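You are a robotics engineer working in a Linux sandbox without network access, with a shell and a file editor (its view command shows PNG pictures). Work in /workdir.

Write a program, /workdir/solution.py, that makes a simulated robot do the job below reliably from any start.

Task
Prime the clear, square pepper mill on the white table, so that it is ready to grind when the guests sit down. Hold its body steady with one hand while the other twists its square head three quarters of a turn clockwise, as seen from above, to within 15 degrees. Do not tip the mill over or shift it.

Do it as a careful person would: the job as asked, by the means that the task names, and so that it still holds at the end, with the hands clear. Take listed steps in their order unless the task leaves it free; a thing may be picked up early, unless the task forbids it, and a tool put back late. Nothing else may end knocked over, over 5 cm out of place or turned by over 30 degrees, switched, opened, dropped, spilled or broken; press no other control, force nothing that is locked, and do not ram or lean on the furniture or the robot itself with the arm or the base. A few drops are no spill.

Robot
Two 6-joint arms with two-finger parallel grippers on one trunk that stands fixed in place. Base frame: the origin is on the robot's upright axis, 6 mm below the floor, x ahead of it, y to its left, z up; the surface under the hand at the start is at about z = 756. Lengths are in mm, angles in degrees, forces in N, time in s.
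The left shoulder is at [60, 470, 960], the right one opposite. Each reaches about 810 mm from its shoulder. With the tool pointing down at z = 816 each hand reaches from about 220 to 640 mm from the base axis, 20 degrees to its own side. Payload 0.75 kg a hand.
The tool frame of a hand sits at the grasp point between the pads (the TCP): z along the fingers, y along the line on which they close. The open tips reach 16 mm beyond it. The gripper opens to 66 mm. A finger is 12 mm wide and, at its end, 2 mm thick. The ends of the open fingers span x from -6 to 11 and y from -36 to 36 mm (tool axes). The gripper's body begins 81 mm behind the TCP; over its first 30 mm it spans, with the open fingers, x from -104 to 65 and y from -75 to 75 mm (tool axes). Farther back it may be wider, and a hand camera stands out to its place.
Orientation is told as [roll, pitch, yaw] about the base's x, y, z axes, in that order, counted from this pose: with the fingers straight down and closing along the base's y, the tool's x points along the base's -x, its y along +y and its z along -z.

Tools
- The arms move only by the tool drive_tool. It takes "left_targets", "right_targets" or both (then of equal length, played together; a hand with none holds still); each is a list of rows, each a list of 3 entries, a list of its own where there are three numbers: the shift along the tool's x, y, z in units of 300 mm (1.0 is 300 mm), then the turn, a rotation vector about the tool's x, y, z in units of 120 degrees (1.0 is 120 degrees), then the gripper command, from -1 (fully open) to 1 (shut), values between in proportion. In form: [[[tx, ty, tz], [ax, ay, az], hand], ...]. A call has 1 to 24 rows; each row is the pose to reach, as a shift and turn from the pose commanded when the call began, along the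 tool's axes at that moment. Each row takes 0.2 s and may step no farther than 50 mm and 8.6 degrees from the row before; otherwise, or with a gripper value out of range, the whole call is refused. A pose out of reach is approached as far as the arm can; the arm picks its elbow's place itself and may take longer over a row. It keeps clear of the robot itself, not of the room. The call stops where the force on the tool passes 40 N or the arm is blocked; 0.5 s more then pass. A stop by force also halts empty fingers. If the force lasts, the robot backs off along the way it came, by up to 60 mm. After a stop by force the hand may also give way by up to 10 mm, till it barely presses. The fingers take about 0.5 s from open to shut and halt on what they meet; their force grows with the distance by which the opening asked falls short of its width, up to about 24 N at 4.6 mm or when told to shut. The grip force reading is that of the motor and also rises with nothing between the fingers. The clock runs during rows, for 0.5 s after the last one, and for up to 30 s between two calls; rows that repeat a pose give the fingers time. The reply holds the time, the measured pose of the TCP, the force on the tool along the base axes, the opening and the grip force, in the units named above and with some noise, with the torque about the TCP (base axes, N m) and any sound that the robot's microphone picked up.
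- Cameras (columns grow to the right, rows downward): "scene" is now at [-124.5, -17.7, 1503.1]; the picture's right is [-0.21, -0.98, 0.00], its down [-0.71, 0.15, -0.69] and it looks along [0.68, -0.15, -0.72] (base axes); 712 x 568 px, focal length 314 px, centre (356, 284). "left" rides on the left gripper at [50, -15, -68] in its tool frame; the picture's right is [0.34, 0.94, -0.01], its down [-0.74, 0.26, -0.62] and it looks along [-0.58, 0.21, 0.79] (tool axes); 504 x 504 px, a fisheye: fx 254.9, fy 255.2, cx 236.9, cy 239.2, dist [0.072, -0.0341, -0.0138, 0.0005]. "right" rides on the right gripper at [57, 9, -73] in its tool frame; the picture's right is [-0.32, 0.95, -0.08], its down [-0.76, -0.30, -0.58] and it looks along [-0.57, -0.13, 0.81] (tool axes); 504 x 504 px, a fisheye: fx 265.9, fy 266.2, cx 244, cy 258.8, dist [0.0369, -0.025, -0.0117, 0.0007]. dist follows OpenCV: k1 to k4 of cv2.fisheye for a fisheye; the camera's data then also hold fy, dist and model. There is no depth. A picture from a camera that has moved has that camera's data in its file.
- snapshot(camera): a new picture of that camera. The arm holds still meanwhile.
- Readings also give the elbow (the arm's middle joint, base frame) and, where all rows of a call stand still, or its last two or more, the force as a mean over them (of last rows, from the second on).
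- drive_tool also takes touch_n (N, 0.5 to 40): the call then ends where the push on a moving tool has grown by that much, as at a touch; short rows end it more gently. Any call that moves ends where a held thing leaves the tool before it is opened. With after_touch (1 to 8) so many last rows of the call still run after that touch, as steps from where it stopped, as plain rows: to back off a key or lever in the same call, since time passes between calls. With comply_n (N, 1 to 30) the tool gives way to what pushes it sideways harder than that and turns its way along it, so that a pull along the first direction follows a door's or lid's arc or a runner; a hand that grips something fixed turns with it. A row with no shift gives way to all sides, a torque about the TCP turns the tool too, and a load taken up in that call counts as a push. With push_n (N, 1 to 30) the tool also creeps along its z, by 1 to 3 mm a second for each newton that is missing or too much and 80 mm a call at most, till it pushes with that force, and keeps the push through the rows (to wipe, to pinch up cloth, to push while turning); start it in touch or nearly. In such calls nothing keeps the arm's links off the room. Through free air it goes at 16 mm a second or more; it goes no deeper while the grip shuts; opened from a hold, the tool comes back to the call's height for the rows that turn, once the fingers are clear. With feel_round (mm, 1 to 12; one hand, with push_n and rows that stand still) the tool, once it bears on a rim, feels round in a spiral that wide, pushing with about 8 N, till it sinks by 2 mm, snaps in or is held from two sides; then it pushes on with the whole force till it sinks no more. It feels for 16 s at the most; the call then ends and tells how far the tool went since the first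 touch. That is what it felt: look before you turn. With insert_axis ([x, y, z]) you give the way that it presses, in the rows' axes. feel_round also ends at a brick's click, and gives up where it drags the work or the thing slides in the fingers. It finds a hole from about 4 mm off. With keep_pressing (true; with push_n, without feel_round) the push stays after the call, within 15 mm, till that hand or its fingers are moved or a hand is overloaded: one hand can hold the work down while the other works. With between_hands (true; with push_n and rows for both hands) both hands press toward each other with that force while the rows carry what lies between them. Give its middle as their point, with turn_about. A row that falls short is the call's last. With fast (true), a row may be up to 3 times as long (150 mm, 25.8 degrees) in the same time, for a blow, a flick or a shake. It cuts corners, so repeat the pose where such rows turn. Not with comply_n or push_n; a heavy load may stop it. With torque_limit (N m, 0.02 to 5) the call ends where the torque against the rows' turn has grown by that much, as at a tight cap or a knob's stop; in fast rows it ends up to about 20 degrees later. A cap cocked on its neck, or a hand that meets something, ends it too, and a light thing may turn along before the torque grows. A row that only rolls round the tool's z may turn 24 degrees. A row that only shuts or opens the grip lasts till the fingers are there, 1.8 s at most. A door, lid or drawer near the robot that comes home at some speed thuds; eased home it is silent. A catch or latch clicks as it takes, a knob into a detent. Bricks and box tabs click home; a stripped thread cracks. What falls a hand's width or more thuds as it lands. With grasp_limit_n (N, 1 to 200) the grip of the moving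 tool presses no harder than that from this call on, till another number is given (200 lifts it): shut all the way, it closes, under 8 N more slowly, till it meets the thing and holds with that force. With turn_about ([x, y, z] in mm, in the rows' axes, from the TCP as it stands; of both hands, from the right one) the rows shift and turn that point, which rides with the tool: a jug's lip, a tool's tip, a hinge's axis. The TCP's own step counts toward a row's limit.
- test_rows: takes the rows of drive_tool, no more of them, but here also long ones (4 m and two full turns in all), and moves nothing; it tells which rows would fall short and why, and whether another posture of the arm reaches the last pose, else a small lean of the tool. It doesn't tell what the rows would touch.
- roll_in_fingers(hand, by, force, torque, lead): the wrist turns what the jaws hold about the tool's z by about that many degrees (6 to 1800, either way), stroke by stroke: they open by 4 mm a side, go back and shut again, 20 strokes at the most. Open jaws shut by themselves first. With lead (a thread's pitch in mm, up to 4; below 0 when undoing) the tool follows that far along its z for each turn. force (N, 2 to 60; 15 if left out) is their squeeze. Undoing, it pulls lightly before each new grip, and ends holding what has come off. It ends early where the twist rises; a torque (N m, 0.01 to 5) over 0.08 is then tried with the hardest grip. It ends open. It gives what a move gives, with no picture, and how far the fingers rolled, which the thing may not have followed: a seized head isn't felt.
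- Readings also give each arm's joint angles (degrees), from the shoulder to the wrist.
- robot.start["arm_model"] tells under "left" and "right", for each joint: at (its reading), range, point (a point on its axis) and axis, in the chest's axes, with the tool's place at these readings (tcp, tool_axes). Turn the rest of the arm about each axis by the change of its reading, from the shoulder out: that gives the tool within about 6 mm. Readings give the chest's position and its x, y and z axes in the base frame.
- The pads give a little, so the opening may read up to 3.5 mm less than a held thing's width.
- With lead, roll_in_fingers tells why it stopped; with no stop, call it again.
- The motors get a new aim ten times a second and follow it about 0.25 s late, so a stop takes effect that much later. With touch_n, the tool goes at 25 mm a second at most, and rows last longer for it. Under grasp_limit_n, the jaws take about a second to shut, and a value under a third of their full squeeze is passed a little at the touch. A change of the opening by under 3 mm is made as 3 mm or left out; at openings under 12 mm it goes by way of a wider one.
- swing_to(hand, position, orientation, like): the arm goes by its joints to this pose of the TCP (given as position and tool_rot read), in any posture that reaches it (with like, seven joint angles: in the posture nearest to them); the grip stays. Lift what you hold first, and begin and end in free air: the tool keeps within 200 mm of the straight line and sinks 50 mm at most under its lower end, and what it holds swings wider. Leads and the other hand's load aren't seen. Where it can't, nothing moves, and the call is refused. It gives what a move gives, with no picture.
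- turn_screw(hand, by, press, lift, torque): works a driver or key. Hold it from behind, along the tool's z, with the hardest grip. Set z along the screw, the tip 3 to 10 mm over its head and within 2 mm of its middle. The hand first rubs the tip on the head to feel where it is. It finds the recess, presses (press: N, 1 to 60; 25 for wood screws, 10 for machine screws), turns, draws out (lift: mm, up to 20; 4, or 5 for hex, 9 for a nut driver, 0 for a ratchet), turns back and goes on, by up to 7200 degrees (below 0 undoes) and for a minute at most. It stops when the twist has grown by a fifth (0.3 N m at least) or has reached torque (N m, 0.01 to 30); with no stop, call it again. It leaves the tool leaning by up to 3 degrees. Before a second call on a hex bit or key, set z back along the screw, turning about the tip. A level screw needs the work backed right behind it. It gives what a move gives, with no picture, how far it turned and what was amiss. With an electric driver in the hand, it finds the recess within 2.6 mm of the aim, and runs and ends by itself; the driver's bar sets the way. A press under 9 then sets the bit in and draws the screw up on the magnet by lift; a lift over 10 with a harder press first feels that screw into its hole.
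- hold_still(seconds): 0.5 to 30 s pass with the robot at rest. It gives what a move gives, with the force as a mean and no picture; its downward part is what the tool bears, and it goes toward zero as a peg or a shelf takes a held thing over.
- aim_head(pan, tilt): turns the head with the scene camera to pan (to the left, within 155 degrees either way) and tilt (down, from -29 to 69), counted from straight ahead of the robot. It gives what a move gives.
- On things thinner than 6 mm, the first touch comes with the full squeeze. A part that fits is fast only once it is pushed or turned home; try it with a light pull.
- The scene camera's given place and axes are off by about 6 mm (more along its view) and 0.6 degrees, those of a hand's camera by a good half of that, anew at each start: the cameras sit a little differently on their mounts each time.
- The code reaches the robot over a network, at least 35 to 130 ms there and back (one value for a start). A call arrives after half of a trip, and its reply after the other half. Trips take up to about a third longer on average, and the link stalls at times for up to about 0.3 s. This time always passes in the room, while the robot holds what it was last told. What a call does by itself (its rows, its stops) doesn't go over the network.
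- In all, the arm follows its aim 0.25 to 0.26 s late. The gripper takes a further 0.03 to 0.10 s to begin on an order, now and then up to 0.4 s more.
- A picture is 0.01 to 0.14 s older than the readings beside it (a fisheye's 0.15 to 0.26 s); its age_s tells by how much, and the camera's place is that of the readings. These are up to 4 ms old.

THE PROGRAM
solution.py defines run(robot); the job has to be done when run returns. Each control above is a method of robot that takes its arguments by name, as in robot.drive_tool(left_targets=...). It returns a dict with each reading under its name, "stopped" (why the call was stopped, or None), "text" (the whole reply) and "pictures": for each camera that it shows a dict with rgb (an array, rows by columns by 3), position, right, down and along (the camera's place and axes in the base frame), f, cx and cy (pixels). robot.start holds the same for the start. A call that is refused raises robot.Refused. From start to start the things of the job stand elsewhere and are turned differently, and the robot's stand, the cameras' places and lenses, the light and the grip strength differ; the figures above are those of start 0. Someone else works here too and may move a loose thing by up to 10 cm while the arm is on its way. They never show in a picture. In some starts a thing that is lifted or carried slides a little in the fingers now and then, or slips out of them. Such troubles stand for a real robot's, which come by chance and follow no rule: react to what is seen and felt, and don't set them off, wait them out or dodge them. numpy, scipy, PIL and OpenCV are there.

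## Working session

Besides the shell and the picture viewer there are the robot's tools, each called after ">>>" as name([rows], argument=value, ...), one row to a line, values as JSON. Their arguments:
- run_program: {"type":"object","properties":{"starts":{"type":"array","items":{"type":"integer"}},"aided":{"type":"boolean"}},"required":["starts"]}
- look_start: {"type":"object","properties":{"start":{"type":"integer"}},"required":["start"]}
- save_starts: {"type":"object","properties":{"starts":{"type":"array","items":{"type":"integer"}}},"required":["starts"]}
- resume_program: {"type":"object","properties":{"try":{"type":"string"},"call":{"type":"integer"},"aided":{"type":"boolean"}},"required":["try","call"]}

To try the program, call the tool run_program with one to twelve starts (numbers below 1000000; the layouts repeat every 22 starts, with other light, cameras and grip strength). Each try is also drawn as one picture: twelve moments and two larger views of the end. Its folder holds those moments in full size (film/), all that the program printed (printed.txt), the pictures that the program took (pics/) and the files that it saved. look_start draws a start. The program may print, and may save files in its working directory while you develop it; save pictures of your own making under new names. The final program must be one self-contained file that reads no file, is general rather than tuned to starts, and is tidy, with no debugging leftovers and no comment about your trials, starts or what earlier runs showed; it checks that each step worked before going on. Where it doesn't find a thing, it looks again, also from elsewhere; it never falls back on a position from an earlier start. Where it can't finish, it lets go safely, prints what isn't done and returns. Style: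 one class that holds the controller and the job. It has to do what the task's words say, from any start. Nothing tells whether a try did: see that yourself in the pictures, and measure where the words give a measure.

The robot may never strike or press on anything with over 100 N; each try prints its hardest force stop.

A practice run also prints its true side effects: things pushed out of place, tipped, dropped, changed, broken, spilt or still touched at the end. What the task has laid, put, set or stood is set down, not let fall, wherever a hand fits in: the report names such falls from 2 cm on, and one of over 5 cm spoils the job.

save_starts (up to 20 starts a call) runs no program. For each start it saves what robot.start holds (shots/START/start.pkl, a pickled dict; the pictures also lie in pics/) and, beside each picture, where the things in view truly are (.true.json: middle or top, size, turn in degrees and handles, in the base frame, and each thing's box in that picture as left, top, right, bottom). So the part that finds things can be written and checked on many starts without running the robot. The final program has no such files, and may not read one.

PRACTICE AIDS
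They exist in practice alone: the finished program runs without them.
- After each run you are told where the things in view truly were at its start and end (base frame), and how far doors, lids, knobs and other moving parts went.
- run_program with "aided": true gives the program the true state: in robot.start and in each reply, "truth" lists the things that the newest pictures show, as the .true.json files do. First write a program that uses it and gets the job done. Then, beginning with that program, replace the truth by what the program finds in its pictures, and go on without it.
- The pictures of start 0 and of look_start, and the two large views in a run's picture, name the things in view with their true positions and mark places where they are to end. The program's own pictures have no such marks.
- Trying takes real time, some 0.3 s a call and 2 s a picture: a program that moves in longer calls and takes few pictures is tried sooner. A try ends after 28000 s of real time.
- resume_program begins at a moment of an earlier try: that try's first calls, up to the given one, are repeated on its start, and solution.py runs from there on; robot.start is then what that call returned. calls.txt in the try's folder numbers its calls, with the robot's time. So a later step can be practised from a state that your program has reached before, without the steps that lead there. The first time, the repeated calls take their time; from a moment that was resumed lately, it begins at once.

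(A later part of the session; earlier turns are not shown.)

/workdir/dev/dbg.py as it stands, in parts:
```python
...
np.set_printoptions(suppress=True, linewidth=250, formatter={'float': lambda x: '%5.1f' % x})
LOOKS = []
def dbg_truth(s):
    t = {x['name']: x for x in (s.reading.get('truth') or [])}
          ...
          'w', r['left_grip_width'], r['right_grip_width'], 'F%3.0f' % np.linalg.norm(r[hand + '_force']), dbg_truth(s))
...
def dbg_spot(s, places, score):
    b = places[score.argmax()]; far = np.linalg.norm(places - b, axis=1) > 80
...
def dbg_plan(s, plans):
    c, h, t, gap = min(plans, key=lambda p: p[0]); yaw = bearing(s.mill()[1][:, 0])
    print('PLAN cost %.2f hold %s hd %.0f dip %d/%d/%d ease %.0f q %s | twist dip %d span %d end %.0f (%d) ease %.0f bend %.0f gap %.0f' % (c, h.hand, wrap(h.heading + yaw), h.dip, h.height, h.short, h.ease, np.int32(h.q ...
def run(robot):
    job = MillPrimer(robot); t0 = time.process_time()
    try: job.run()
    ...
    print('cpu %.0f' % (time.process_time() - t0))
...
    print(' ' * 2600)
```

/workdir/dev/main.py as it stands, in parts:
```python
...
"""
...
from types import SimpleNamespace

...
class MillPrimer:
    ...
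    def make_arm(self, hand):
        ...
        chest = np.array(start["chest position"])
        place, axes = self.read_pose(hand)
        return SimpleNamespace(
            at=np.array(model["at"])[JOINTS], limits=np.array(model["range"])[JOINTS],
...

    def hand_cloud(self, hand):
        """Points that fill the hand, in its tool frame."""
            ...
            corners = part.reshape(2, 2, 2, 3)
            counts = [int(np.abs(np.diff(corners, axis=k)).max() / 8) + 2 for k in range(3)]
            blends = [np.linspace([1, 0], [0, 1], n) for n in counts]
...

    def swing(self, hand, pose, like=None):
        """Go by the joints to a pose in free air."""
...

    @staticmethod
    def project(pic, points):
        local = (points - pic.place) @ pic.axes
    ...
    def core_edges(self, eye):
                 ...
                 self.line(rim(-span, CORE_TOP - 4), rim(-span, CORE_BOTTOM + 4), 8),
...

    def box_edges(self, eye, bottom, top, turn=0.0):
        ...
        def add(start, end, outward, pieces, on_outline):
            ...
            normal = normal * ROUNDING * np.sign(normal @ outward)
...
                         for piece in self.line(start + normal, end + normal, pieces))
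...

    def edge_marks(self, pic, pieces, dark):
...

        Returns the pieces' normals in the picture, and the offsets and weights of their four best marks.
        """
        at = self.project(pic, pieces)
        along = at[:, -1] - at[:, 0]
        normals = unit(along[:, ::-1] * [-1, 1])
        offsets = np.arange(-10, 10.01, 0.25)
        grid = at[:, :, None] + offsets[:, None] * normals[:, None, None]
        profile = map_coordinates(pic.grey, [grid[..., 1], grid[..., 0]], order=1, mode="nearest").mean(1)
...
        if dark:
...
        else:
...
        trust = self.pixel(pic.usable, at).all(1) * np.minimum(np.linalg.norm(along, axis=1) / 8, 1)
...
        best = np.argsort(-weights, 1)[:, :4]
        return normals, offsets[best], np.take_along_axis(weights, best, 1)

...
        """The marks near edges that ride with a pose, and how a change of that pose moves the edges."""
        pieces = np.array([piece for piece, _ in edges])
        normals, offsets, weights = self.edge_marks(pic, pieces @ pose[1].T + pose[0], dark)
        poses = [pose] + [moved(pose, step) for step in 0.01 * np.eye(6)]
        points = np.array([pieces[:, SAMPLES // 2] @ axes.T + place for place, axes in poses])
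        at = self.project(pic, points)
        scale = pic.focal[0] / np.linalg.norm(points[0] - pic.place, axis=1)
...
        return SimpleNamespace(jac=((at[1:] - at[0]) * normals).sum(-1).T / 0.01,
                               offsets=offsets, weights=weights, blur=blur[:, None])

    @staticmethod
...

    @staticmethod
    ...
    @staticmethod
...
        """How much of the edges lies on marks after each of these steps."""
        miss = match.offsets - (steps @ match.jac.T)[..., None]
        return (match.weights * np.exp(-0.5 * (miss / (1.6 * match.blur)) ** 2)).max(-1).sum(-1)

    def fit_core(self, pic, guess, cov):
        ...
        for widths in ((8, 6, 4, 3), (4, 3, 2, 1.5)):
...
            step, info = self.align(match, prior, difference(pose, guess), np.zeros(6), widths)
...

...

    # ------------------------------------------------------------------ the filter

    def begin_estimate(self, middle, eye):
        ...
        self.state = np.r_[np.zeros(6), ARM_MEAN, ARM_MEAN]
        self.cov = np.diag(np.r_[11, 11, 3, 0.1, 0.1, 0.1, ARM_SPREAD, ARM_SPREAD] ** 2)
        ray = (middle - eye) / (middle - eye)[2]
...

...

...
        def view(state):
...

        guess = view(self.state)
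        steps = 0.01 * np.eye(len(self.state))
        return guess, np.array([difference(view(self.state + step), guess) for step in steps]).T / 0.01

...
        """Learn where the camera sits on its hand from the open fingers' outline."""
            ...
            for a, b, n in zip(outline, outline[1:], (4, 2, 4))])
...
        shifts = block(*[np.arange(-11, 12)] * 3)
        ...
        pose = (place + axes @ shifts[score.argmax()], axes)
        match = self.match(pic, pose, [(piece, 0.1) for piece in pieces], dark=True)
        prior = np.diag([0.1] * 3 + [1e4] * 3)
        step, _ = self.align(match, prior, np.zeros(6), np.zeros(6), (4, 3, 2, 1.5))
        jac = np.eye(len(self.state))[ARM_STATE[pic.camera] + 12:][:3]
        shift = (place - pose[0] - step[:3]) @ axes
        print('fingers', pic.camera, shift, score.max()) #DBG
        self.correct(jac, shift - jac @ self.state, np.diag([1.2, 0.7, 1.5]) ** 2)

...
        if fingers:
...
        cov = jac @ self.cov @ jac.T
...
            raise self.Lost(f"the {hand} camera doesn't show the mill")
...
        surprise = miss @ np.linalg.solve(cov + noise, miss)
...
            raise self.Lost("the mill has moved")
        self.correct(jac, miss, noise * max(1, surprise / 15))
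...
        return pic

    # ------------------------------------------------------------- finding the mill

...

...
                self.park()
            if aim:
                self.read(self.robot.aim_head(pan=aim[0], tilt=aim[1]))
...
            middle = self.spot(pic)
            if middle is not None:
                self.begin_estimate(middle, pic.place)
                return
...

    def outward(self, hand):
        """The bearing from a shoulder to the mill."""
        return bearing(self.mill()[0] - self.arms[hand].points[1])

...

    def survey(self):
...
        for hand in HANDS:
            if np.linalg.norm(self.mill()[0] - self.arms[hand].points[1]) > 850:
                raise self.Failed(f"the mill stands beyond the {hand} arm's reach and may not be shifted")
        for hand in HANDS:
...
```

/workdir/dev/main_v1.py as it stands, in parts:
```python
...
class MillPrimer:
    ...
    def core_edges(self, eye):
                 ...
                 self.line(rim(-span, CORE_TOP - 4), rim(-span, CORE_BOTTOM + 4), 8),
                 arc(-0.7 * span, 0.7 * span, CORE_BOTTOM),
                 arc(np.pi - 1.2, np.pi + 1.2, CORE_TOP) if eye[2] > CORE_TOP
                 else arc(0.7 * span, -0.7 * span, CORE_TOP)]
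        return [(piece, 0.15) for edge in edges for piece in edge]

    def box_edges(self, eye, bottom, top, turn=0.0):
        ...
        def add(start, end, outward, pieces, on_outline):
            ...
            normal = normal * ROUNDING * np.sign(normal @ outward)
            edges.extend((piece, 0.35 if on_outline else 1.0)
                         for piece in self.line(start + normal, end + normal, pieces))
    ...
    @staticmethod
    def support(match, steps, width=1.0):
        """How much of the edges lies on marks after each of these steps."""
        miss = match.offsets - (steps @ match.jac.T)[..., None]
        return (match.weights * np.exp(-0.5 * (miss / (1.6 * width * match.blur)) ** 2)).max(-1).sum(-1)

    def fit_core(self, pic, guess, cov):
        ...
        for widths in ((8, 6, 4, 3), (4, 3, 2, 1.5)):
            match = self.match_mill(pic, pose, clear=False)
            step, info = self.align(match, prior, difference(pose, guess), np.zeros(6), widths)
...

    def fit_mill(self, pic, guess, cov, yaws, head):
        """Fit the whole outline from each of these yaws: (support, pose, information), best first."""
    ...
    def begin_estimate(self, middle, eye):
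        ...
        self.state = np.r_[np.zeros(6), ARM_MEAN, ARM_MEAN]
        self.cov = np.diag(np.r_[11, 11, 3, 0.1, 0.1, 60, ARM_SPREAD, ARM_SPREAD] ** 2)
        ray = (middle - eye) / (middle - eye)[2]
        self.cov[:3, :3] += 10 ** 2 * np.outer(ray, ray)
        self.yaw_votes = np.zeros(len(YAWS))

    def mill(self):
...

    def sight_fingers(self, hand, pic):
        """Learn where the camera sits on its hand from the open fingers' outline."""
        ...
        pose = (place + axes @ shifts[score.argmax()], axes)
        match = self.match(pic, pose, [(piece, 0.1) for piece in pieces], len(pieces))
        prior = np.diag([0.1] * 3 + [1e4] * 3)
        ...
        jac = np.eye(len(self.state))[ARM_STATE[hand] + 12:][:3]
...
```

```bash
cd /workdir && cat > dev/ed.py <<'E'
P='/workdir/dev/main.py'
def cut(a,b,new):
    s=open(P).read(); i=s.index(a); j=s.index(b,i) if b else len(s); open(P,'w').write(s[:i]+new+s[j:])
def rep(a,b):
    s=open(P).read(); assert s.count(a)==1,(a,s.count(a)); open(P,'w').write(s.replace(a,b))
E
cd dev && python3 - <<'E'
from ed import *
rep("return [(piece, 0.15) for edge in edges for piece in edge]","return [(piece - MIDDLE * UP, 0.15) for edge in edges for piece in edge]")
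rep("""                 arc(-0.7 * span, 0.7 * span, CORE_BOTTOM),
                 arc(np.pi - 1.2, np.pi + 1.2, CORE_TOP) if eye[2] > CORE_TOP
                 else arc(0.7 * span, -0.7 * span, CORE_TOP)]
""","""                 arc(-0.7 * span, 0.7 * span, CORE_BOTTOM)]
        if eye[2] < CORE_TOP:
            edges.append(arc(0.7 * span, -0.7 * span, CORE_TOP))
        elif eye[2] < CORE_TOP + 0.3 * distance:
            edges.append(arc(np.pi - 1.2, np.pi + 1.2, CORE_TOP))
""")
rep("edges.extend((piece, 0.35 if on_outline else 1.0)","edges.extend((piece - MIDDLE * UP, 0.35 if on_outline else 1.0)")
cut('    def edge_marks','    @staticmethod\n    def align','''    def edge_marks(self, pic, pieces, dark):
        """Look across each piece for edges: dark-to-light steps if dark is set, else any faint mark.

        Returns the pieces' normals in the picture, and the offsets and weights of their four best marks.
        """
        at = self.project(pic, pieces)
        along = at[:, -1] - at[:, 0]
        normals = unit(along[:, ::-1] * [-1, 1])
        offsets = np.arange(-10, 10.01, 0.25)
        grid = at[:, :, None] + offsets[:, None] * normals[:, None, None]
        profile = map_coordinates(pic.grey, [grid[..., 1], grid[..., 0]], order=1, mode="nearest").mean(1)
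        signal = 4 * gaussian_filter1d(profile, 2, axis=1, order=1, mode="nearest")
        if dark:
            strength = (signal / (profile.max(1, keepdims=True) + 20) - 0.015) / 0.08
        else:
            signal = gaussian_filter1d(np.hypot(signal, 1.1 * np.gradient(signal, 0.25, axis=1)), 2, axis=1)
            strength = (signal / (np.quantile(signal, 0.4, axis=1, keepdims=True) + 0.15) - 1.2) / 2
        peak = (signal > np.roll(signal, 1, 1)) & (signal >= np.roll(signal, -1, 1)) & (np.abs(offsets) < 8)
        trust = self.pixel(pic.usable, at).all(1) * np.minimum(np.linalg.norm(along, axis=1) / 8, 1)
        weights = np.clip(strength, 0, 1) * peak * trust[:, None]
        best = np.argsort(-weights, 1)[:, :4]
        return normals, offsets[best], np.take_along_axis(weights, best, 1)

    def match(self, pic, pose, edges, dark):
        """The marks near edges that ride with a pose, and how a change of that pose moves the edges."""
        pieces = np.array([piece for piece, _ in edges])
        normals, offsets, weights = self.edge_marks(pic, pieces @ pose[1].T + pose[0], dark)
        poses = [pose] + [moved(pose, step) for step in 0.01 * np.eye(6)]
        points = np.array([pieces[:, SAMPLES // 2] @ axes.T + place for place, axes in poses])
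        at = self.project(pic, points)
        scale = pic.focal[0] / np.linalg.norm(points[0] - pic.place, axis=1)
        blur = np.hypot(0.3 if dark else 0.5, scale * [vague for _, vague in edges])
        return SimpleNamespace(jac=((at[1:] - at[0]) * normals).sum(-1).T / 0.01,
                               offsets=offsets, weights=weights, blur=blur[:, None])

    @staticmethod
    def eye(pic, pose):
        """The camera's place, told from the foot of a mill with this pose."""
        return (pic.place - pose[0]) @ pose[1] + MIDDLE * UP

''')
rep("match = self.match_mill(pic, pose, clear=False)","match = self.match(pic, pose, self.core_edges(self.eye(pic, pose)), dark=True)")
rep("for piece in pieces], len(pieces))","for piece in pieces], dark=True)")
cut('    def fit_mill','    # ------------------------------------------------------------------ the filter','''    def yaw_merits(self, pic):
        """How well the clear parts' edges fit a picture: by the body's yaw (rows) and the head's (columns)."""
        steps = self.random.multivariate_normal(np.zeros(6), pic.scatter, 600, method="eigh")
        eye = self.eye(pic, pic.mill)
        body, head = (
            np.array([self.support(self.match(pic, pic.mill, self.box_edges(eye, *part, yaw), dark=False), steps)
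                      for yaw in YAWS])
            for part in ((0, BODY_TOP), (HEAD_BOTTOM, HEAD_TOP)))
        return (body[:, None] + head).max(-1)

''')
rep("""    def support(match, steps, width=1.0):""","""    def support(match, steps):""")
rep("(1.6 * width * match.blur)) ** 2)).max","(1.6 * match.blur)) ** 2)).max")
rep("0.1, 0.1, 60, ARM_SPREAD","0.1, 0.1, 0.1, ARM_SPREAD")
rep("        self.yaw_votes = np.zeros(len(YAWS))\n","")
cut('    def loosen','    def sight_fingers','''    def loosen(self, shift):
        """Allow for the mill having slid by about this much."""
        self.cov[:2, :2] += shift ** 2 * np.eye(2)

    def expected(self, pic):
        """How the mill should appear in a picture, and how that changes with the state."""
        def view(state):
            return self.as_seen(pic, moved(self.anchor, state[:6]), state)

        guess = view(self.state)
        steps = 0.01 * np.eye(len(self.state))
        return guess, np.array([difference(view(self.state + step), guess) for step in steps]).T / 0.01

''')
rep("def sight_fingers(self, hand, pic):","def sight_fingers(self, pic):")
rep("""        place, axes = self.read_pose(hand)
        normals = self.edge_marks(pic, pieces @ axes.T + place, np.ones(len(pieces), bool))[0]""","""        place, axes = pic.tool
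        normals = self.edge_marks(pic, pieces @ axes.T + place, dark=True)[0]""")
rep("np.eye(len(self.state))[ARM_STATE[hand] + 12:]","np.eye(len(self.state))[ARM_STATE[pic.camera] + 12:]")
rep("print('fingers', hand,","print('fingers', pic.camera,")
cut('    def look(self','    # ------------------------------------------------------------- finding the mill','''    def look(self, hand, fingers=False):
        """Find the mill with a hand's camera and learn from that; returns the picture."""
        pic = self.picture(hand)
        if fingers:
            self.sight_fingers(pic)
        self.mask_hands(pic)
        guess, jac = self.expected(pic)
        cov = jac @ self.cov @ jac.T
        fit = self.fit_core(pic, guess, 2 * cov + np.diag([4, 4, 2, 1, 1, 1]) ** 2)
        if fit is None:
            dbg_look(self, pic, guess, None, None) #DBG
            raise self.Lost(f"the {hand} camera doesn't show the mill")
        pic.mill, info = fit
        depth = 0.015 * (pic.mill[0] - pic.place)
        pic.scatter = 2 * np.linalg.inv(info + 0.01 * np.eye(6))
        pic.scatter[:3, :3] += np.outer(depth, depth)
        noise = pic.scatter + np.diag([0.7, 0.7, 0.7, 0.4, 0.4, 0.4]) ** 2
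        miss = difference(pic.mill, guess)
        surprise = miss @ np.linalg.solve(cov + noise, miss)
        dbg_look(self, pic, guess, pic.mill, surprise) #DBG
        if surprise > 80:
            raise self.Lost("the mill has moved")
        self.correct(jac, miss, noise * max(1, surprise / 15))
        pic.scatter = np.linalg.inv(np.linalg.inv(pic.scatter) + np.diag([0, 0, 0, 0.3, 0.3, 2]))
        return pic

''')
cut('    def find_mill',None,'''    def find_mill(self, shot=None):
        """Find the mill with the scene camera; if need be with the hands parked and the head turned about."""
        for aim in (None, (0, 48), (-45, 40), (45, 40), (-85, 35), (85, 35)):
            if aim == (0, 48):
                self.park()
            if aim:
                self.read(self.robot.aim_head(pan=aim[0], tilt=aim[1]))
            pic = self.picture("scene", None if aim else shot)
            middle = self.spot(pic)
            if middle is not None:
                self.begin_estimate(middle, pic.place)
                return
        raise self.Failed("the mill isn't to be seen")

    def outward(self, hand):
        """The bearing from a shoulder to the mill."""
        return bearing(self.mill()[0] - self.arms[hand].points[1])

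    def lookout(self, hand, aside, away, above, dip):
        """A pose from which a hand looks down on the mill, turned to its own side by aside."""
        toward = rot(UP * (self.outward(hand) + (aside if hand == "right" else -aside)))
        return self.mill()[0] + toward @ [-away, 0, above], toward @ rot([0, dip - 90, 0]) @ FINGERS_DOWN

    def survey(self):
        """Look down on the mill from several sides, to learn how its body and its head are turned."""
        for hand in HANDS:
            if np.linalg.norm(self.mill()[0] - self.arms[hand].points[1]) > 850:
                raise self.Failed(f"the mill stands beyond the {hand} arm's reach and may not be shifted")
        for hand in HANDS:
            self.swing(hand, self.lookout(hand, 0, 150, 190, 70))
        pics = [self.look(hand, fingers=True) for hand in HANDS]
        for hand, watcher in (HANDS, HANDS[::-1]):
            for aside in (-20, 30):
                self.swing(hand, self.lookout(hand, aside, 115, 160, 55))
                pics.append(self.look(hand, fingers=True))
            self.look(watcher)
        merits = sum(self.yaw_merits(pic) for pic in pics)
        off = wrap(YAWS - YAWS[:, None] - self.head_start + self.turned, 90)
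        body, head = np.unravel_index(np.argmax(merits - np.minimum((off / 3) ** 2, 12)), merits.shape)
        dbg_yaw(self, merits, off, body, head) #DBG
        self.anchor = (self.anchor[0], self.anchor[1] @ rot(UP * YAWS[body]))
        if self.touched:
            self.turned -= off[body, head]
        elif abs(off[body, head]) > 6:
            self.head_start += off[body, head]

    # -------------------------------------------------------------------- planning

    def aim(self, role, heading, back=0.0, lift=0.0, nod=0.0):
        """A hand's pose for its grip, turned by heading about the mill's axis and drawn back."""
        middle, axes = self.mill()
        tool = axes @ rot(UP * heading) @ rot([0, role.dip + nod - 90, 0]) @ FINGERS_DOWN
        return middle + (role.height + lift - MIDDLE) * axes[:, 2] - (role.short + back) * tool[:, 2], tool

    def ease(self, hand, q):
        """How far an arm is from its full stretch and its joints' ends, in mm or the like."""
        if q is None:
            return -np.inf
        return min(self.slack(hand, q) - 8, 6 * (np.abs(q[:, None] - self.arms[hand].limits).min() - 1.5))

    def holds(self, hand):
        """The ways in which a hand can hold the body."""
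        yaw = bearing(self.mill()[1][:, 0])
        for heading in (0, 90, 180, 270):
            if abs(wrap(yaw + heading - self.outward(hand))) > 90:
                continue
            for dip, height in ((30, 85), (30, 66), (22, 85), (22, 66), (15, 85), (15, 74), (8, 82)):
                for short in (5, 11):
                    role = SimpleNamespace(hand=hand, heading=heading, dip=dip, height=height, short=short)
                    role.q = self.posture(hand, self.aim(role, heading))
                    role.ease = self.ease(hand, role.q)
                    if role.ease > 0 and abs(role.q[4]) > 12:
                        role.cost = 15 / role.ease + 0.03 * short - 0.01 * dip
                        yield role

    def twists(self, hand):
        """The arcs through which a hand can carry the head. Shutting jaws make up for a short one."""
        straight = wrap(self.outward(hand) - bearing(self.mill()[1][:, 0]))
        headings = {i: 5 * (round(straight / 5) + i) for i in range(-22, 23)}
        for dip, (short, span) in product((32, 24, 15, 8), ((6, 90), (12, 80))):
            role = SimpleNamespace(hand=hand, dip=dip, height=148 - 0.15 * dip, short=short, span=span)
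            joints = {0: self.posture(hand, self.aim(role, headings[0]))}
            if joints[0] is None or abs(joints[0][4]) < 10:
                continue
            for i in sorted(headings, key=abs)[1:]:
                last = joints[i - np.sign(i)]
                joints[i] = None if last is None else self.joints_for(hand, self.aim(role, headings[i]), last)
            eases = {i: self.ease(hand, q) for i, q in joints.items()}
            for i, end in headings.items():
                ease = min(eases.get(i + k, 0) for k in range(span // 5 + 1))
                if ease > 0:
                    cost = 30 / ease + 8 / (abs(joints[0][4]) - 5) + 0.3 * (end % 90 != 0) + 0.1 * (90 - span)
                    yield SimpleNamespace(**vars(role), end=end, q=joints[i], cost=cost,
                                          ease=ease, bend=joints[0][4], #DBG
                                          )

    def plan(self):
        """Share the work between the hands so that both reach well and keep clear of each other."""
        plans = []
        for holder, twister in (HANDS, HANDS[::-1]):
            tree, cloud = cKDTree(self.hand_cloud(holder)), self.hand_cloud(twister)
            pairs = product(list(self.holds(holder)), list(self.twists(twister)))
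            for hold, twist in sorted(pairs, key=lambda pair: pair[0].cost + pair[1].cost):
                if plans and hold.cost + twist.cost + 0.7 > min(plan[0] for plan in plans):
                    break
                side = wrap(hold.heading - twist.end - twist.span / 2)
                if abs(side) < twist.span / 2 + 55:
                    continue
                place, axes = self.aim(hold, hold.heading)
                nearest = self.aim(twist, twist.end + twist.span * (side > 0))
                points = (cloud @ nearest[1].T + nearest[0] - place) @ axes
                gap = min(tree.query(points, distance_upper_bound=50)[0].min(), 50)
                if gap > 10:
                    plans.append((hold.cost + twist.cost + 30 / (gap - 8), hold, twist))
                    plans[-1] += (gap,) #DBG
        if not plans:
            raise self.Setback("the hands can't both get at the mill where it stands")
        dbg_plan(self, plans) #DBG
        self.hold, self.twist = min(plans, key=lambda plan: plan[0])[1:3]

    # --------------------------------------------------------------------- the job

    def heading(self):
        """The twisting hand's heading about the mill's axis, within half a turn of the strokes' end."""
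        across = self.true_pose(self.twist.hand)[1][:, 1] @ self.mill()[1]
        return self.twist.end + wrap(bearing(across) - 90 - self.twist.end)

    def circle(self, heading, *stand_off):
        """Take the open twisting hand round the mill to a heading."""
        first = self.heading()
        headings = np.linspace(first, heading, int(abs(heading - first) / 5) + 2)[1:]
        self.follow(self.twist.hand, [self.aim(self.twist, h, *stand_off) for h in headings])

    def take_hold(self):
        """Bring both hands up and grip the body. Whichever hand waits watches that the mill stays put."""
        hold, twist = self.hold, self.twist
        self.swing(hold.hand, self.aim(hold, hold.heading, 160, 10, 10), hold.q)
        self.look(twist.hand)
        self.look(hold.hand)
        self.move(hold.hand, self.aim(hold, hold.heading, 120))
        self.look(hold.hand)
        self.swing(twist.hand, self.aim(twist, twist.end, 160, -20), twist.q)
        self.look(twist.hand)
        self.move(twist.hand, self.aim(twist, twist.end, 110, -35))
        for share in (0, 0.5, 1):
            self.circle(twist.end + share * twist.span, 110, -35)
            self.look(twist.hand)
        self.look(hold.hand)
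        self.arms[hold.hand].close_by = True
        self.move(hold.hand, self.aim(hold, hold.heading, 60))
        self.look(twist.hand)
        self.look(hold.hand)
        self.grip(hold, hold.heading)
        self.loosen(3)
        try:
            self.look(twist.hand)
        except self.Lost:
            pass
        self.move(twist.hand, self.aim(twist, twist.end + twist.span, 110))

    def grip(self, role, heading):
        """Slide the open fingers over the mill from close by and shut them."""
        self.settle(role.hand, self.aim(role, heading, 45))
        self.settle(role.hand, self.aim(role, heading), 7)
        self.set_grip(role.hand, SHUT)
        self.check_grips()

    def check_grips(self):
        """Shut fingers must lie flat on two sides of the mill."""
        for hand, arm in self.arms.items():
            width = self.reading[hand + "_grip_width"]
            if arm.grip == SHUT and abs(width - 2 * HALF_WIDTH) > 5:
                raise self.Setback(f"the {hand} hand's grip is {width:.0f} mm wide")

    def stroke(self):
        """Grip the head, carry it round as far as the arc or the job allows, and let go."""
        twist = self.twist
        face = twist.end + 5 + (self.head_start - self.turned - twist.end - 5) % 90
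        first = min(face, twist.end + twist.span)
        last = min(max(face - (TURN - self.turned), twist.end), first + 30)
        self.arms[twist.hand].close_by = self.touched = True
        self.move(twist.hand, self.aim(twist, self.heading(), 65))
        self.circle(first, 65)
        self.grip(twist, first)
        place, axes = self.true_pose(twist.hand)
        pivot = self.mill()[0] + (twist.height - MIDDLE) * UP
        pivot -= (pivot - place) @ axes[:, 1] * axes[:, 1]
        sweep = last - self.heading()
        turns = [rot(UP * angle) for angle in np.linspace(0, sweep, int(abs(sweep) / 3) + 2)[1:]]
        try:
            for k in range(0, len(turns), 11):
                self.follow(twist.hand, [(pivot + turn @ (place - pivot), turn @ axes) for turn in turns[k:k + 11]])
                self.check_grips()
        finally:
            self.turned += face - self.heading()
        self.release(twist.hand, 65)

    def release(self, hand, distance):
        """Open a hand and draw it straight back."""
        if self.arms[hand].grip != OPEN:
            self.set_grip(hand, OPEN)
        place, axes = self.true_pose(hand)
        self.move(hand, (place - distance * axes[:, 2], axes), 8)

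    def let_go(self):
        """Take the hands off the mill, the holding one last."""
        for role in (self.twist, self.hold):
            if role and self.arms[role.hand].close_by:
                gap = np.linalg.norm((self.true_pose(role.hand)[0] - self.mill()[0])[:2])
                self.release(role.hand, max(170 - gap, 10))
                self.arms[role.hand].close_by = False

    def park(self):
        """Raise the hands to the sides, out of the way and out of the scene camera's view."""
        for hand, side in zip(HANDS, (1, -1)):
            self.swing(hand, (np.array([320.0, 330 * side, 1120]), rot([0, -20, 0]) @ FINGERS_DOWN))

    def work(self):
        self.find_mill(self.robot.start["pictures"]["scene"])
        for _ in range(3):
            try:
                self.survey()
                if self.touched: return #DBG
                if abs(self.turned - TURN) < TOLERANCE - 5:
                    return
                self.plan()
                self.take_hold()
                for _ in range(5):
                    if abs(self.turned - TURN) > 4:
                        self.stroke()
                self.let_go()
                self.loosen(5)
            except (self.Setback, self.robot.Refused) as trouble:
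                print(f"Starting over: {trouble}.")
                self.let_go()
                self.park()
                self.find_mill()
        raise self.Failed("it went wrong too often")

    def run(self):
        self.work()
        self.park()


def run(robot):
    MillPrimer(robot).run()
''')
rep("from types import SimpleNamespace","from itertools import product\nfrom types import SimpleNamespace")
d=open('dbg.py').read()
i=d.index('def dbg_look'); j=d.index('def dbg_spot')
d=d[:i]+'''def dbg_shot(s, pic, shot):
    pic.n = len(LOOKS)
    LOOKS.append(dict(hand=pic.camera, shot=dict(shot), reading={k: v for k, v in s.reading.items() if k not in ('pictures', 'text')}, turned=s.turned,
                      stage=[f.name for f in traceback.extract_stack()][-4], grips=[a.grip for a in s.arms.values()], guess=None, pose=None))
def dbg_look(s, pic, guess, pose, surprise):
    LOOKS[pic.n].update(guess=guess, pose=pose, usable=pic.usable)
    if pose is None: print(' look', pic.camera[0], '#%d LOST %.2f %.2f' % (pic.n, *s.dbg_core)); return
    print(' look %s #%d' % (pic.camera[0], pic.n), 'miss', difference(pose, guess), 'surprise %.0f core %.2f %.2f' % (surprise, *s.dbg_core))
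def dbg_yaw(s, merits, off, body, head):
    b0 = bearing(s.mill()[1][:, 0]); fb, fh = np.unravel_index(merits.argmax(), merits.shape)
    print('YAW body %.1f off %.1f margin %.1f | free body %.1f off %.1f gain %.1f | reckoned %.1f' % ((b0 + YAWS[body]) % 90, off[body, head],
          merits[body, head] - merits[(np.abs(wrap(YAWS - YAWS[body], 90)) > 9)[:, None] & (np.abs(off) < 4)].max(), (b0 + YAWS[fb]) % 90, off[fb, fh], merits.max() - merits[body, head], s.turned), dbg_truth(s))
'''+d[j:]
d=d.replace("dip %d ease %.0f q %s | twist dip %d end","dip %d/%d/%d ease %.0f q %s | twist dip %d span %d end").replace("h.dip, h.ease, np.int32(h.q), t.dip,","h.dip, h.height, h.short, h.ease, np.int32(h.q), t.dip, t.span,")
d=d.replace("pickle.dump(LOOKS, open('looks.pkl', 'wb'))","pickle.dump(dict(start=dict(robot.start), looks=LOOKS), open('looks.pkl', 'wb'))")
open('dbg.py','w').write(d)
o=open('offplan.py').read().replace("j.prepared(s['pictures']['scene'])","j.picture('scene',s['pictures']['scene'])").replace("except j.Failed as e: print(e)","except j.Setback as e: print(e)\n    print('   %.1fs'%(time.time()-t0),end='')")
open('offplan.py','w').write(o)
E
cd .. && dev/build.sh && python3 dev/offplan.py plan
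```

```text
Traceback (most recent call last):
  File "/workdir/dev/offplan.py", line 6, in <module>
    j=MillPrimer(SimpleNamespace(start=s)); pic=j.picture('scene',s['pictures']['scene'])
                                                ~~~~~~~~~^^^^^^^^^^^^^^^^^^^^^^^^^^^^^^^^
  File "/workdir/dev/sol_dbg.py", line 319, in picture
    dbg_shot(self, pic, shot) #DBG
    ~~~~~~~~^^^^^^^^^^^^^^^^^
  File "/workdir/dev/sol_dbg.py", line 909, in dbg_shot
    stage=[f.name for f in traceback.extract_stack()][-4], grips=[a.grip for a in s.arms.values()], guess=None, pose=None))
          ~~~~~~~~~~~~~~~~~~~~~~~~~~~~~~~~~~~~~~~~~~~^^^^
IndexError: list index out of range
```

```bash
cd /workdir && sed -i "s/traceback.extract_stack()\]\[-4\]/traceback.extract_stack()][-4:][0]/" dev/dbg.py && dev/build.sh && python3 dev/offplan.py plan; nproc
```

```text
0 [512.0  25.0] PLAN cost 2.95 hold left hd -84 dip 8/82/5 ease 80 q [ 29  55  78 -68 -59  42] | twist dip 15 span 90 end 6 (0) ease 39 bend -25 gap 28
   4.2s1 [426.0 120.0] PLAN cost 2.21 hold right hd 82 dip 8/82/5 ease 59 q [ 49  58  70 -50 -44  36] | twist dip 15 span 90 end -98 (0) ease 174 bend -47 gap 28
   6.3s2 [394.0 -712.0] the hands can't both get at the mill where it stands
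   3.4s3 [475.0   9.0] PLAN cost 3.52 hold left hd -65 dip 8/82/5 ease 128 q [ 40  47  97 -31 -52  17] | twist dip 15 span 80 end 25 (0) ease 51 bend -31 gap 29
   6.7s4 [452.0  38.0] PLAN cost 2.27 hold right hd 82 dip 8/82/5 ease 82 q [ 40  54  83 -54 -54  32] | twist dip 15 span 90 end -98 (0) ease 115 bend -39 gap 28
   5.6s5 [397.0 151.0] PLAN cost 4.50 hold left hd -65 dip 8/82/5 ease 176 q [ 28  37 131 -37 -74   6] | twist dip 15 span 80 end 25 (0) ease 21 bend -20 gap 29
   6.7s6 [507.0  12.0] PLAN cost 2.75 hold left hd -84 dip 8/82/5 ease 75 q [ 31  56  77 -67 -58  41] | twist dip 15 span 90 end 6 (0) ease 50 bend -28 gap 28
   3.9s7 [537.0   9.0] PLAN cost 4.46 hold left hd -71 dip 8/82/11 ease 87 q [ 32  54  81 -52 -50  33] | twist dip 15 span 80 end 14 (85) ease 34 bend -25 gap 29
   3.8s8 [424.0 -131.0] PLAN cost 2.71 hold left hd -98 dip 22/66/11 ease 24 q [ 46  64  51 -95 -47  72] | twist dip 15 span 90 end 22 (30) ease 129 bend -49 gap 32
   5.2s9 [468.0  -4.0] PLAN cost 2.49 hold left hd -103 dip 22/66/5 ease 57 q [ 32  58  64 -98 -62  61] | twist dip 15 span 90 end 7 (20) ease 88 bend -34 gap 30
   4.5s10 [ 87.0 -1118.0] the hands can't both get at the mill where it stands
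   2.6s11 [418.0   5.0] PLAN cost 2.21 hold right hd 79 dip 8/82/5 ease 119 q [ 40  48  99 -45 -58  21] | twist dip 15 span 90 end -101 (0) ease 117 bend -39 gap 28
   6.4s12 [510.0  94.0] PLAN cost 2.76 hold right hd 75 dip 8/82/5 ease 35 q [ 42  62  60 -55 -40  43] | twist dip 15 span 90 end -105 (0) ease 63 bend -37 gap 28
   4.6s13 [351.0 -11.0] PLAN cost 2.04 hold left hd -93 dip 22/66/5 ease 151 q [ 44  43 101 -66 -49  33] | twist dip 8 span 90 end 32 (35) ease 104 bend -56 gap 32
   7.4s14 [537.0 -14.0] PLAN cost 3.41 hold left hd -81 dip 8/82/5 ease 47 q [ 32  60  66 -68 -53  47] | twist dip 15 span 90 end 9 (0) ease 26 bend -27 gap 28
   3.9s15 [457.0  25.0] PLAN cost 2.39 hold right hd 94 dip 8/82/5 ease 63 q [ 35  57  74 -73 -62  44] | twist dip 15 span 90 end -86 (0) ease 96 bend -37 gap 28
   9.3s16 [348.0   7.0] PLAN cost 1.97 hold right hd 100 dip 22/66/5 ease 153 q [ 42  42  98 -77 -53  39] | twist dip 8 span 90 end -120 (50) ease 112 bend -54 gap 33
   8.1s17 [573.0  33.0] PLAN cost 7.26 hold left hd -72 dip 8/82/11 ease 70 q [ 28  56  74 -61 -51  40] | twist dip 15 span 80 end 8 (80) ease 10 bend -18 gap 24
   2.4s18 [445.0   7.0] PLAN cost 2.28 hold right hd 86 dip 8/82/5 ease 102 q [ 36  51  88 -61 -59  33] | twist dip 15 span 90 end -94 (0) ease 110 bend -35 gap 28
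   5.7s19 [334.0 -74.0] PLAN cost 1.98 hold left hd -96 dip 22/66/5 ease 121 q [ 50  48  90 -69 -45  40] | twist dip 15 span 90 end 29 (35) ease 154 bend -53 gap 32
   5.7s20 [414.0 -18.0] PLAN cost 2.25 hold right hd 100 dip 22/66/5 ease 124 q [ 34  47  88 -88 -57  47] | twist dip 8 span 90 end -110 (60) ease 79 bend -46 gap 31
   3.9s21 [502.0   1.0] PLAN cost 2.89 hold right hd 103 dip 22/66/5 ease 31 q [  30   63   52 -102  -65   69] | twist dip 15 span 90 end -92 (75) ease 73 bend -29 gap 29
   3.0s2
```

```bash
cd /workdir && cat > dev/dry.py <<'E'
import sys,os,json; sys.path.insert(0,'/workdir/dev')
import sol_dbg
from sol_dbg import *
for n in ('dbg_move','dbg_yaw'): setattr(sol_dbg,n,lambda *a,**k:None)
class Dry(MillPrimer):
    def setup(s,true,yaw):
        s.true,s.yaw,s.log=true,yaw,[]; s.cl={h:s.hand_cloud(h)[::3] for h in HANDS}; s.reading=dict(s.reading)
    def pts(s,h,q):
        (p,a),P,_=s.chain(h,q); return np.r_[s.cl[h]@a.T+p,np.linspace(P[2],P[4],12)]
    def path(s,h,qs,tag):
        o=[x for x in HANDS if x!=h][0]; tree=cKDTree(s.pts(o,s.arms[o].q)); m=[]
        for q in qs:
            p=s.pts(h,q); d=p-s.true+MIDDLE*UP
            m.append((np.hypot(np.maximum(np.hypot(d[:,0],d[:,1])-34,0),np.maximum(d[:,2]-174,0)).min(),d[:,2].min(),tree.query(p,distance_upper_bound=200)[0].min(),s.slack(h,q),np.abs(q[:,None]-s.arms[h].limits).min()))
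        s.log.append((tag,h[0],np.minimum(np.min(m,0),999),np.abs(np.diff(qs,axis=0)).max() if len(qs)>1 else 0)); s.arms[h].q=qs[-1]
    def swing(s,h,pose,like=None):
        q=s.posture(h,pose) if like is None else s.joints_for(h,pose,like)
        if q is None: raise RuntimeError('swing reach')
        s.path(h,np.linspace(s.arms[h].q,q,15),'S:'+traceback.extract_stack()[-2].name)
    def follow(s,h,poses,retries=0):
        qs=[s.arms[h].q]
        for p in poses:
            qs.append(s.joints_for(h,p,qs[-1]))
            if qs[-1] is None: raise RuntimeError('follow reach '+str([f.name for f in traceback.extract_stack()][-4:]))
        s.path(h,np.array(qs),'F')
    def set_grip(s,h,g): s.arms[h].grip=g; s.reading[h+'_grip_width']=50 if g>0 else 66
    def look(s,h,**k): return None
    def find_mill(s,shot=None): s.begin_estimate(s.true,np.array([0,0,1500.]))
    def yaw_merits(s,pic):
        y=s.yaw-bearing(s.mill()[1][:,0]); return -wrap(YAWS[:,None]-y,90)**2-wrap(YAWS-y+s.turned,90)**2
for i in map(int,sys.argv[1:]):
    st=pickle.load(open(f'/workdir/shots/{i}/start.pkl','rb')); t=json.load(open(f'/workdir/shots/{i}/pics/000_scene.true.json'))['things'][0]
    j=Dry(SimpleNamespace(start=st,Refused=KeyError)); j.setup(np.r_[t['centre'][:2],t['foot_top_z'][0]+65],t['yaw']); print(i,end=' ')
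    try: j.run()
    except Exception as e: print('   EXC',repr(e))
    print('    swings(mill,table,other):',' '.join('%s%s%d/%d/%d'%(tag[2],h,*m[:3]) for tag,h,m,_ in j.log if tag!='F'))
    F=[l for l in j.log if l[0]=='F']
    if F: print('    follows min table/other/slack/limit',np.min([l[2] for l in F],0)[1:],'max step',max(l[3] for l in F).round())
E
(python3 dev/dry.py 0 1 5 8 13 > /tmp/a.txt &  python3 dev/dry.py 12 16 17 19 21 > /tmp/b.txt; wait); cat /tmp/a.txt /tmp/b.txt
```

```text
0 PLAN cost 2.90 hold left hd -85 dip 8/82/5 ease 78 q [ 29  55  77 -70 -60  42] | twist dip 15 span 90 end 5 (0) ease 42 bend -25 gap 28
    swings(mill,table,other): sl132/245/27 sr133/246/92 sl86/216/58 sl74/200/58 sr87/217/113 sr74/202/113 tl82/113/179 tr45/131/108 sl73/62/72 sr94/152/1 sl86/216/58 sl74/200/58 sr87/217/113 sr74/202/113 pl87/216/179 pr88/218/999
    follows min table/other/slack/limit [ 42.6  31.6  50.0  14.4] max step 15.0
1 PLAN cost 2.21 hold right hd 82 dip 8/82/5 ease 58 q [ 48  58  70 -51 -44  36] | twist dip 15 span 90 end -98 (0) ease 176 bend -47 gap 28
    swings(mill,table,other): sl130/242/999 sr133/247/131 sl84/213/85 sl76/191/85 sr88/218/128 sr74/204/128 tr80/110/188 tl85/128/999 sl89/150/999 sr63/59/131 sl84/213/85 sl76/191/85 sr88/218/128 sr74/204/128 pl85/213/188 pr88/218/999
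    follows min table/other/slack/limit [ 41.3  23.4  79.4  11.2] max step 12.0
5 PLAN cost 4.50 hold left hd -65 dip 8/82/5 ease 176 q [ 28  37 131 -37 -74   6] | twist dip 15 span 80 end 25 (0) ease 21 bend -20 gap 29
    swings(mill,table,other): sl130/241/999 sr134/248/135 sl84/212/94 sl76/188/94 sr88/219/133 sr74/205/133 tl84/109/191 tr51/135/116 sl64/53/112 sr96/155/21 sl84/212/94 sl76/188/94 sr88/219/133 sr74/205/133 pl84/212/188 pr88/219/999
    follows min table/other/slack/limit [ 37.7  38.1  29.6   9.7] max step 17.0
8 PLAN cost 2.66 hold left hd -98 dip 22/66/11 ease 26 q [ 46  64  51 -94 -46  72] | twist dip 15 span 90 end 22 (30) ease 126 bend -49 gap 32
    swings(mill,table,other): sl134/247/149 sr130/242/131 sl88/219/83 sl74/204/83 sr84/213/127 sr76/190/127 tl78/157/188 tr11/123/118 sl77/104/999 sr87/147/131 sl88/219/83 sl74/204/83 sr84/213/127 sr76/190/127 pl88/219/188 pr84/213/999
    follows min table/other/slack/limit [ 48.4  27.5  37.8   5.8] max step 12.0
13 PLAN cost 2.04 hold left hd -92 dip 22/66/5 ease 152 q [ 44  43 102 -66 -49  33] | twist dip 8 span 90 end 32 (35) ease 102 bend -56 gap 32
    swings(mill,table,other): sl131/243/54 sr130/243/105 sl85/214/123 sl75/194/123 sr85/213/148 sr75/193/148 tl77/152/198 tr2/101/109 sl79/103/999 sr76/124/149 sl85/214/123 sl75/194/123 sr85/213/148 sr75/193/148 pl85/214/198 pr85/214/999
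    follows min table/other/slack/limit [ 44.1  32.0 102.2  12.4] max step 11.0
12 PLAN cost 2.76 hold right hd 75 dip 8/82/5 ease 35 q [ 42  62  60 -55 -40  43] | twist dip 15 span 90 end -105 (0) ease 63 bend -37 gap 28
    swings(mill,table,other): sl131/244/86 sr134/248/103 sl86/215/56 sl74/196/56 sr89/219/112 sr74/206/112 tr79/117/178 tl81/134/999 sl96/156/999 sr63/65/116 sl86/215/56 sl74/196/56 sr89/219/112 sr74/206/112 pl86/215/178 pr89/219/999
    follows min table/other/slack/limit [ 48.3  24.9  55.7   7.3] max step 13.0
16 PLAN cost 1.97 hold right hd 100 dip 22/66/5 ease 153 q [ 42  42  98 -77 -53  39] | twist dip 8 span 90 end -120 (50) ease 112 bend -54 gap 33
    swings(mill,table,other): sl130/243/77 sr131/243/128 sl85/214/125 sl75/193/125 sr85/214/148 sr75/194/148 tr76/154/199 tl81/104/194 sl72/121/999 sr81/106/150 sl85/214/125 sl75/193/125 sr85/214/148 sr75/194/148 pl85/214/199 pr85/214/999
    follows min table/other/slack/limit [ 46.7  33.2 111.6  10.4] max step 11.0
17 PLAN cost 6.89 hold left hd -72 dip 8/82/11 ease 69 q [ 27  57  73 -61 -52  41] | twist dip 15 span 80 end 8 (80) ease 12 bend -18 gap 24
    swings(mill,table,other): sl133/246/67 sr134/248/93 sl87/218/38 sl74/202/38 sr88/219/101 sr74/206/101 tl82/116/172 tr54/136/101 sl70/62/91 sr94/155/16 sl87/218/38 sl74/202/38 sr88/219/101 sr74/206/101 pl88/218/172 pr89/219/999
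    follows min table/other/slack/limit [ 45.0  23.5  19.5   6.6] max step 18.0
19 PLAN cost 1.98 hold left hd -95 dip 22/66/5 ease 123 q [ 50  48  90 -67 -44  39] | twist dip 15 span 90 end 30 (35) ease 149 bend -53 gap 32
    swings(mill,table,other): sl131/244/186 sr130/242/152 sl86/215/128 sl75/197/128 sr84/212/150 sr76/188/150 tl76/149/999 tr0/132/115 sl80/99/999 sr86/156/152 sl86/215/128 sl75/197/128 sr84/212/150 sr76/188/150 pl86/216/999 pr84/212/999
    follows min table/other/slack/limit [ 41.1  28.8 140.1  15.6] max step 13.0
21 PLAN cost 2.88 hold right hd 102 dip 22/66/5 ease 33 q [  30   62   53 -102  -64   68] | twist dip 15 span 90 end -92 (75) ease 71 bend -29 gap 29
    swings(mill,table,other): sl132/246/94 sr132/246/113 sl87/217/62 sl74/200/62 sr87/217/115 sr74/200/115 tr71/158/180 tl82/139/999 sl92/158/999 sr70/109/119 sl87/217/62 sl74/200/62 sr87/217/115 sr74/200/115 pl87/217/180 pr87/217/999
    follows min table/other/slack/limit [ 49.7  31.3  40.7   7.3] max step 14.0
```

```bash
cd /workdir/dev && python3 - <<'E'
from ed import *
cut('    def swing(self','    def set_grip','''    def clearance(self, hand, way):
        """How near a hand comes to the mill or the other hand on a way through these joint angles."""
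        def points(name, qs):
            cloud = self.hand_cloud(name, 25)
            return np.concatenate([cloud @ axes.T + place for (place, axes), _, _ in
                                   (self.chain(name, q) for q in qs)])

        other = HANDS[hand == "left"]
        swept = points(hand, np.linspace(way[:-1], way[1:], 9).reshape(-1, 6))
        gap = cKDTree(points(other, [self.arms[other].q])).query(swept, distance_upper_bound=100)[0].min()
        if self.anchor is None:
            return gap
        x, y, z = (swept - self.mill()[0]).T
        return min(gap, np.hypot(np.maximum(np.hypot(x, y) - 35, 0), np.maximum(z + MIDDLE - KNOB_TOP, 0)).min())

    def swing(self, hand, pose, like=None):
        """Go by the joints to a pose in free air, by a detour where the direct way is narrow."""
        start = self.arms[hand].q
        goal = self.posture(hand, pose) if like is None else self.joints_for(hand, pose, like)
        if goal is None:
            raise self.Setback(f"the {hand} arm can't reach far enough")
        enough = min(70, self.clearance(hand, [start, start]), self.clearance(hand, [goal, goal])) - 5
        way = [start, goal]
        if self.clearance(hand, way) < enough:
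            detours = [[start, (start + goal) / 2 + [aside, -back, 0.7 * back, 0, 0, 0], goal]
                       for back in (12, 24, 36) for aside in (0, 14, -14)]
            way = max(detours, key=lambda detour: min(self.clearance(hand, detour), enough))
        for q in way[1:]:
            self.swing_joints(hand, q)

    def swing_joints(self, hand, q):
        arm = self.arms[hand]
        lag = np.where(q > arm.q, arm.lags[1], arm.lags[0])
        place, axes = self.chain(hand, q + lag)[0]
        angles = Rotation.from_matrix(axes @ FINGERS_DOWN).as_euler("xyz", degrees=True)
        run = q - arm.q #DBG
        self.read(self.robot.swing_to(hand=hand, position=place.tolist(), orientation=angles.tolist(),
                                      like=np.insert(q + lag, 2, 0).tolist()))
        arm.command, arm.lag = (place, axes), lag
        dbg_move(self, hand, q, run, self.chain(hand, self.true_joints(hand, q, self.state))[0], 'swing') #DBG
        if self.reading["stopped"]:
            arm.command = self.read_pose(hand)
            raise self.Setback(f"the {hand} arm was stopped")

    def swing_both(self, poses):
        """Swing each hand to its pose; first the one that is more in the other's way."""
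        def room(hand):
            return np.linalg.norm((self.true_pose(hand)[0] - poses[HANDS[hand == "left"]][0])[:2])

        for hand in sorted(HANDS, key=room):
            self.swing(hand, poses[hand])

''')
rep("def hand_cloud(self, hand):","def hand_cloud(self, hand, spacing=8):")
rep("axis=k)).max() / 8)","axis=k)).max() / spacing)")
rep("""        for hand in HANDS:
            self.swing(hand, self.lookout(hand, 0, 150, 190, 70))
""","""        self.swing_both({hand: self.lookout(hand, 0, 150, 190, 70) for hand in HANDS})
""")
rep("""        for hand, side in zip(HANDS, (1, -1)):
            self.swing(hand, (np.array([320.0, 330 * side, 1120]), rot([0, -20, 0]) @ FINGERS_DOWN))
""","""        axes = rot([0, -20, 0]) @ FINGERS_DOWN
        self.swing_both({hand: (np.array([320.0, y, 1120]), axes) for hand, y in zip(HANDS, (330, -330))})
""")
rep("for aside in (-20, 30):","for aside in (-15, 30):")
s=open('dry.py').read()
i=s.index('    def swing(s'); j=s.index('    def follow')
s=s[:i]+'''    def swing_joints(s,h,q):
        s.path(h,np.linspace(s.arms[h].q,q,15),'S:'+[f.name for f in traceback.extract_stack() if not f.name.startswith('swing')][-1])
'''+s[j:]
open('dry.py','w').write(s)
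d=open('dbg.py').read()
d=d.replace("    job = MillPrimer(robot); t0","    global TURN\n    if ODD: TURN = 270 + [0, 0, -35, -22, -12, 12, 22, 35][int(robot.start['left_position'][0] * 10) % 8]; print('TURN', TURN)\n    job = MillPrimer(robot); t0").replace("LOOKS = []","LOOKS = []\nODD = True")
open('dbg.py','w').write(d)
E
cd .. && dev/build.sh && (python3 dev/dry.py 0 1 5 8 13 > /tmp/a.txt &  python3 dev/dry.py 12 16 17 19 21 > /tmp/b.txt; wait); cat /tmp/a.txt /tmp/b.txt | grep -v PLAN | grep -v follows
```

```text
    swings(mill,table,other): sl132/245/27 sr133/246/92 sl86/216/72 sl75/202/72 sr87/217/120 sr75/204/120 tl82/113/179 tr71/218/182 tr68/131/133 sr94/152/165 sl73/62/117 sl86/216/72 sl75/202/72 sr87/217/120 sr75/204/120 pr88/218/179 pl87/216/999
    swings(mill,table,other): sl130/242/999 sr133/247/131 sl84/213/99 sl76/194/99 sr88/218/135 sr75/206/135 tr80/110/188 tl85/128/999 sr83/59/999 sr91/212/999 sl89/150/131 sl84/213/99 sl76/194/99 sr88/218/135 sr75/206/135 pr88/218/188 pl85/213/999
    swings(mill,table,other): sl130/241/999 sr134/248/135 sl84/212/107 sl77/191/107 sr88/219/140 sr75/207/140 tl84/109/191 tr73/219/188 tr78/135/141 sr96/155/167 sl95/57/999 sl79/132/135 sl84/212/107 sl77/191/107 sr88/219/140 sr75/207/140 pr88/219/191 pl84/212/999
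    swings(mill,table,other): sl134/247/149 sr130/242/131 sl88/219/97 sl75/206/97 sr84/213/134 sr77/193/134 tl78/157/188 tr67/196/191 tr95/125/180 sl77/104/999 sr87/147/131 sl88/219/97 sl75/206/97 sr84/213/134 sr77/193/134 pl88/219/188 pr84/213/999
    swings(mill,table,other): sl131/243/54 sr130/243/105 sl85/214/132 sl76/197/132 sr85/214/154 sr76/195/154 tl77/152/198 tr79/214/999 tr99/103/187 sl79/103/999 sr76/124/149 sl85/214/132 sl76/197/132 sr85/214/154 sr76/195/154 pl85/214/198 pr85/214/999
    swings(mill,table,other): sl131/244/86 sr134/248/103 sl85/215/70 sl76/199/70 sr89/219/119 sr75/208/119 tr79/117/178 tl81/134/999 sr82/65/999 sr93/224/999 sl96/156/116 sl85/215/70 sl76/199/70 sr89/219/119 sr75/208/119 pr89/219/178 pl86/215/999
    swings(mill,table,other): sl130/243/77 sr131/243/128 sl85/214/134 sl76/196/134 sr85/214/155 sr76/197/155 tr76/154/199 tl81/104/194 sl72/121/999 sr81/106/150 sl85/214/134 sl76/196/134 sr85/214/155 sr76/197/155 pr85/214/199 pl85/214/999
    swings(mill,table,other): sl133/246/67 sr134/248/93 sl87/218/52 sl75/205/52 sr88/219/109 sr75/208/109 tl82/116/172 tr74/219/179 tr80/136/123 sr94/155/153 sl70/62/98 sl87/218/52 sl75/205/52 sr88/219/109 sr75/208/109 pr89/219/172 pl88/218/999
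    swings(mill,table,other): sl131/244/186 sr130/242/152 sl86/215/135 sl76/200/135 sr84/212/157 sr77/191/157 tl76/149/999 tr75/207/999 tr101/134/188 sl80/99/999 sr86/156/152 sl86/215/135 sl76/200/135 sr84/212/157 sr77/191/157 pl86/216/999 pr84/212/999
    swings(mill,table,other): sl132/246/94 sr132/246/113 sl87/217/76 sl75/203/76 sr87/217/122 sr75/203/122 tr71/158/180 tl82/139/999 sl92/158/999 sr70/109/119 sl87/217/76 sl75/203/76 sr87/217/122 sr75/203/122 pr87/217/180 pl87/217/999
```

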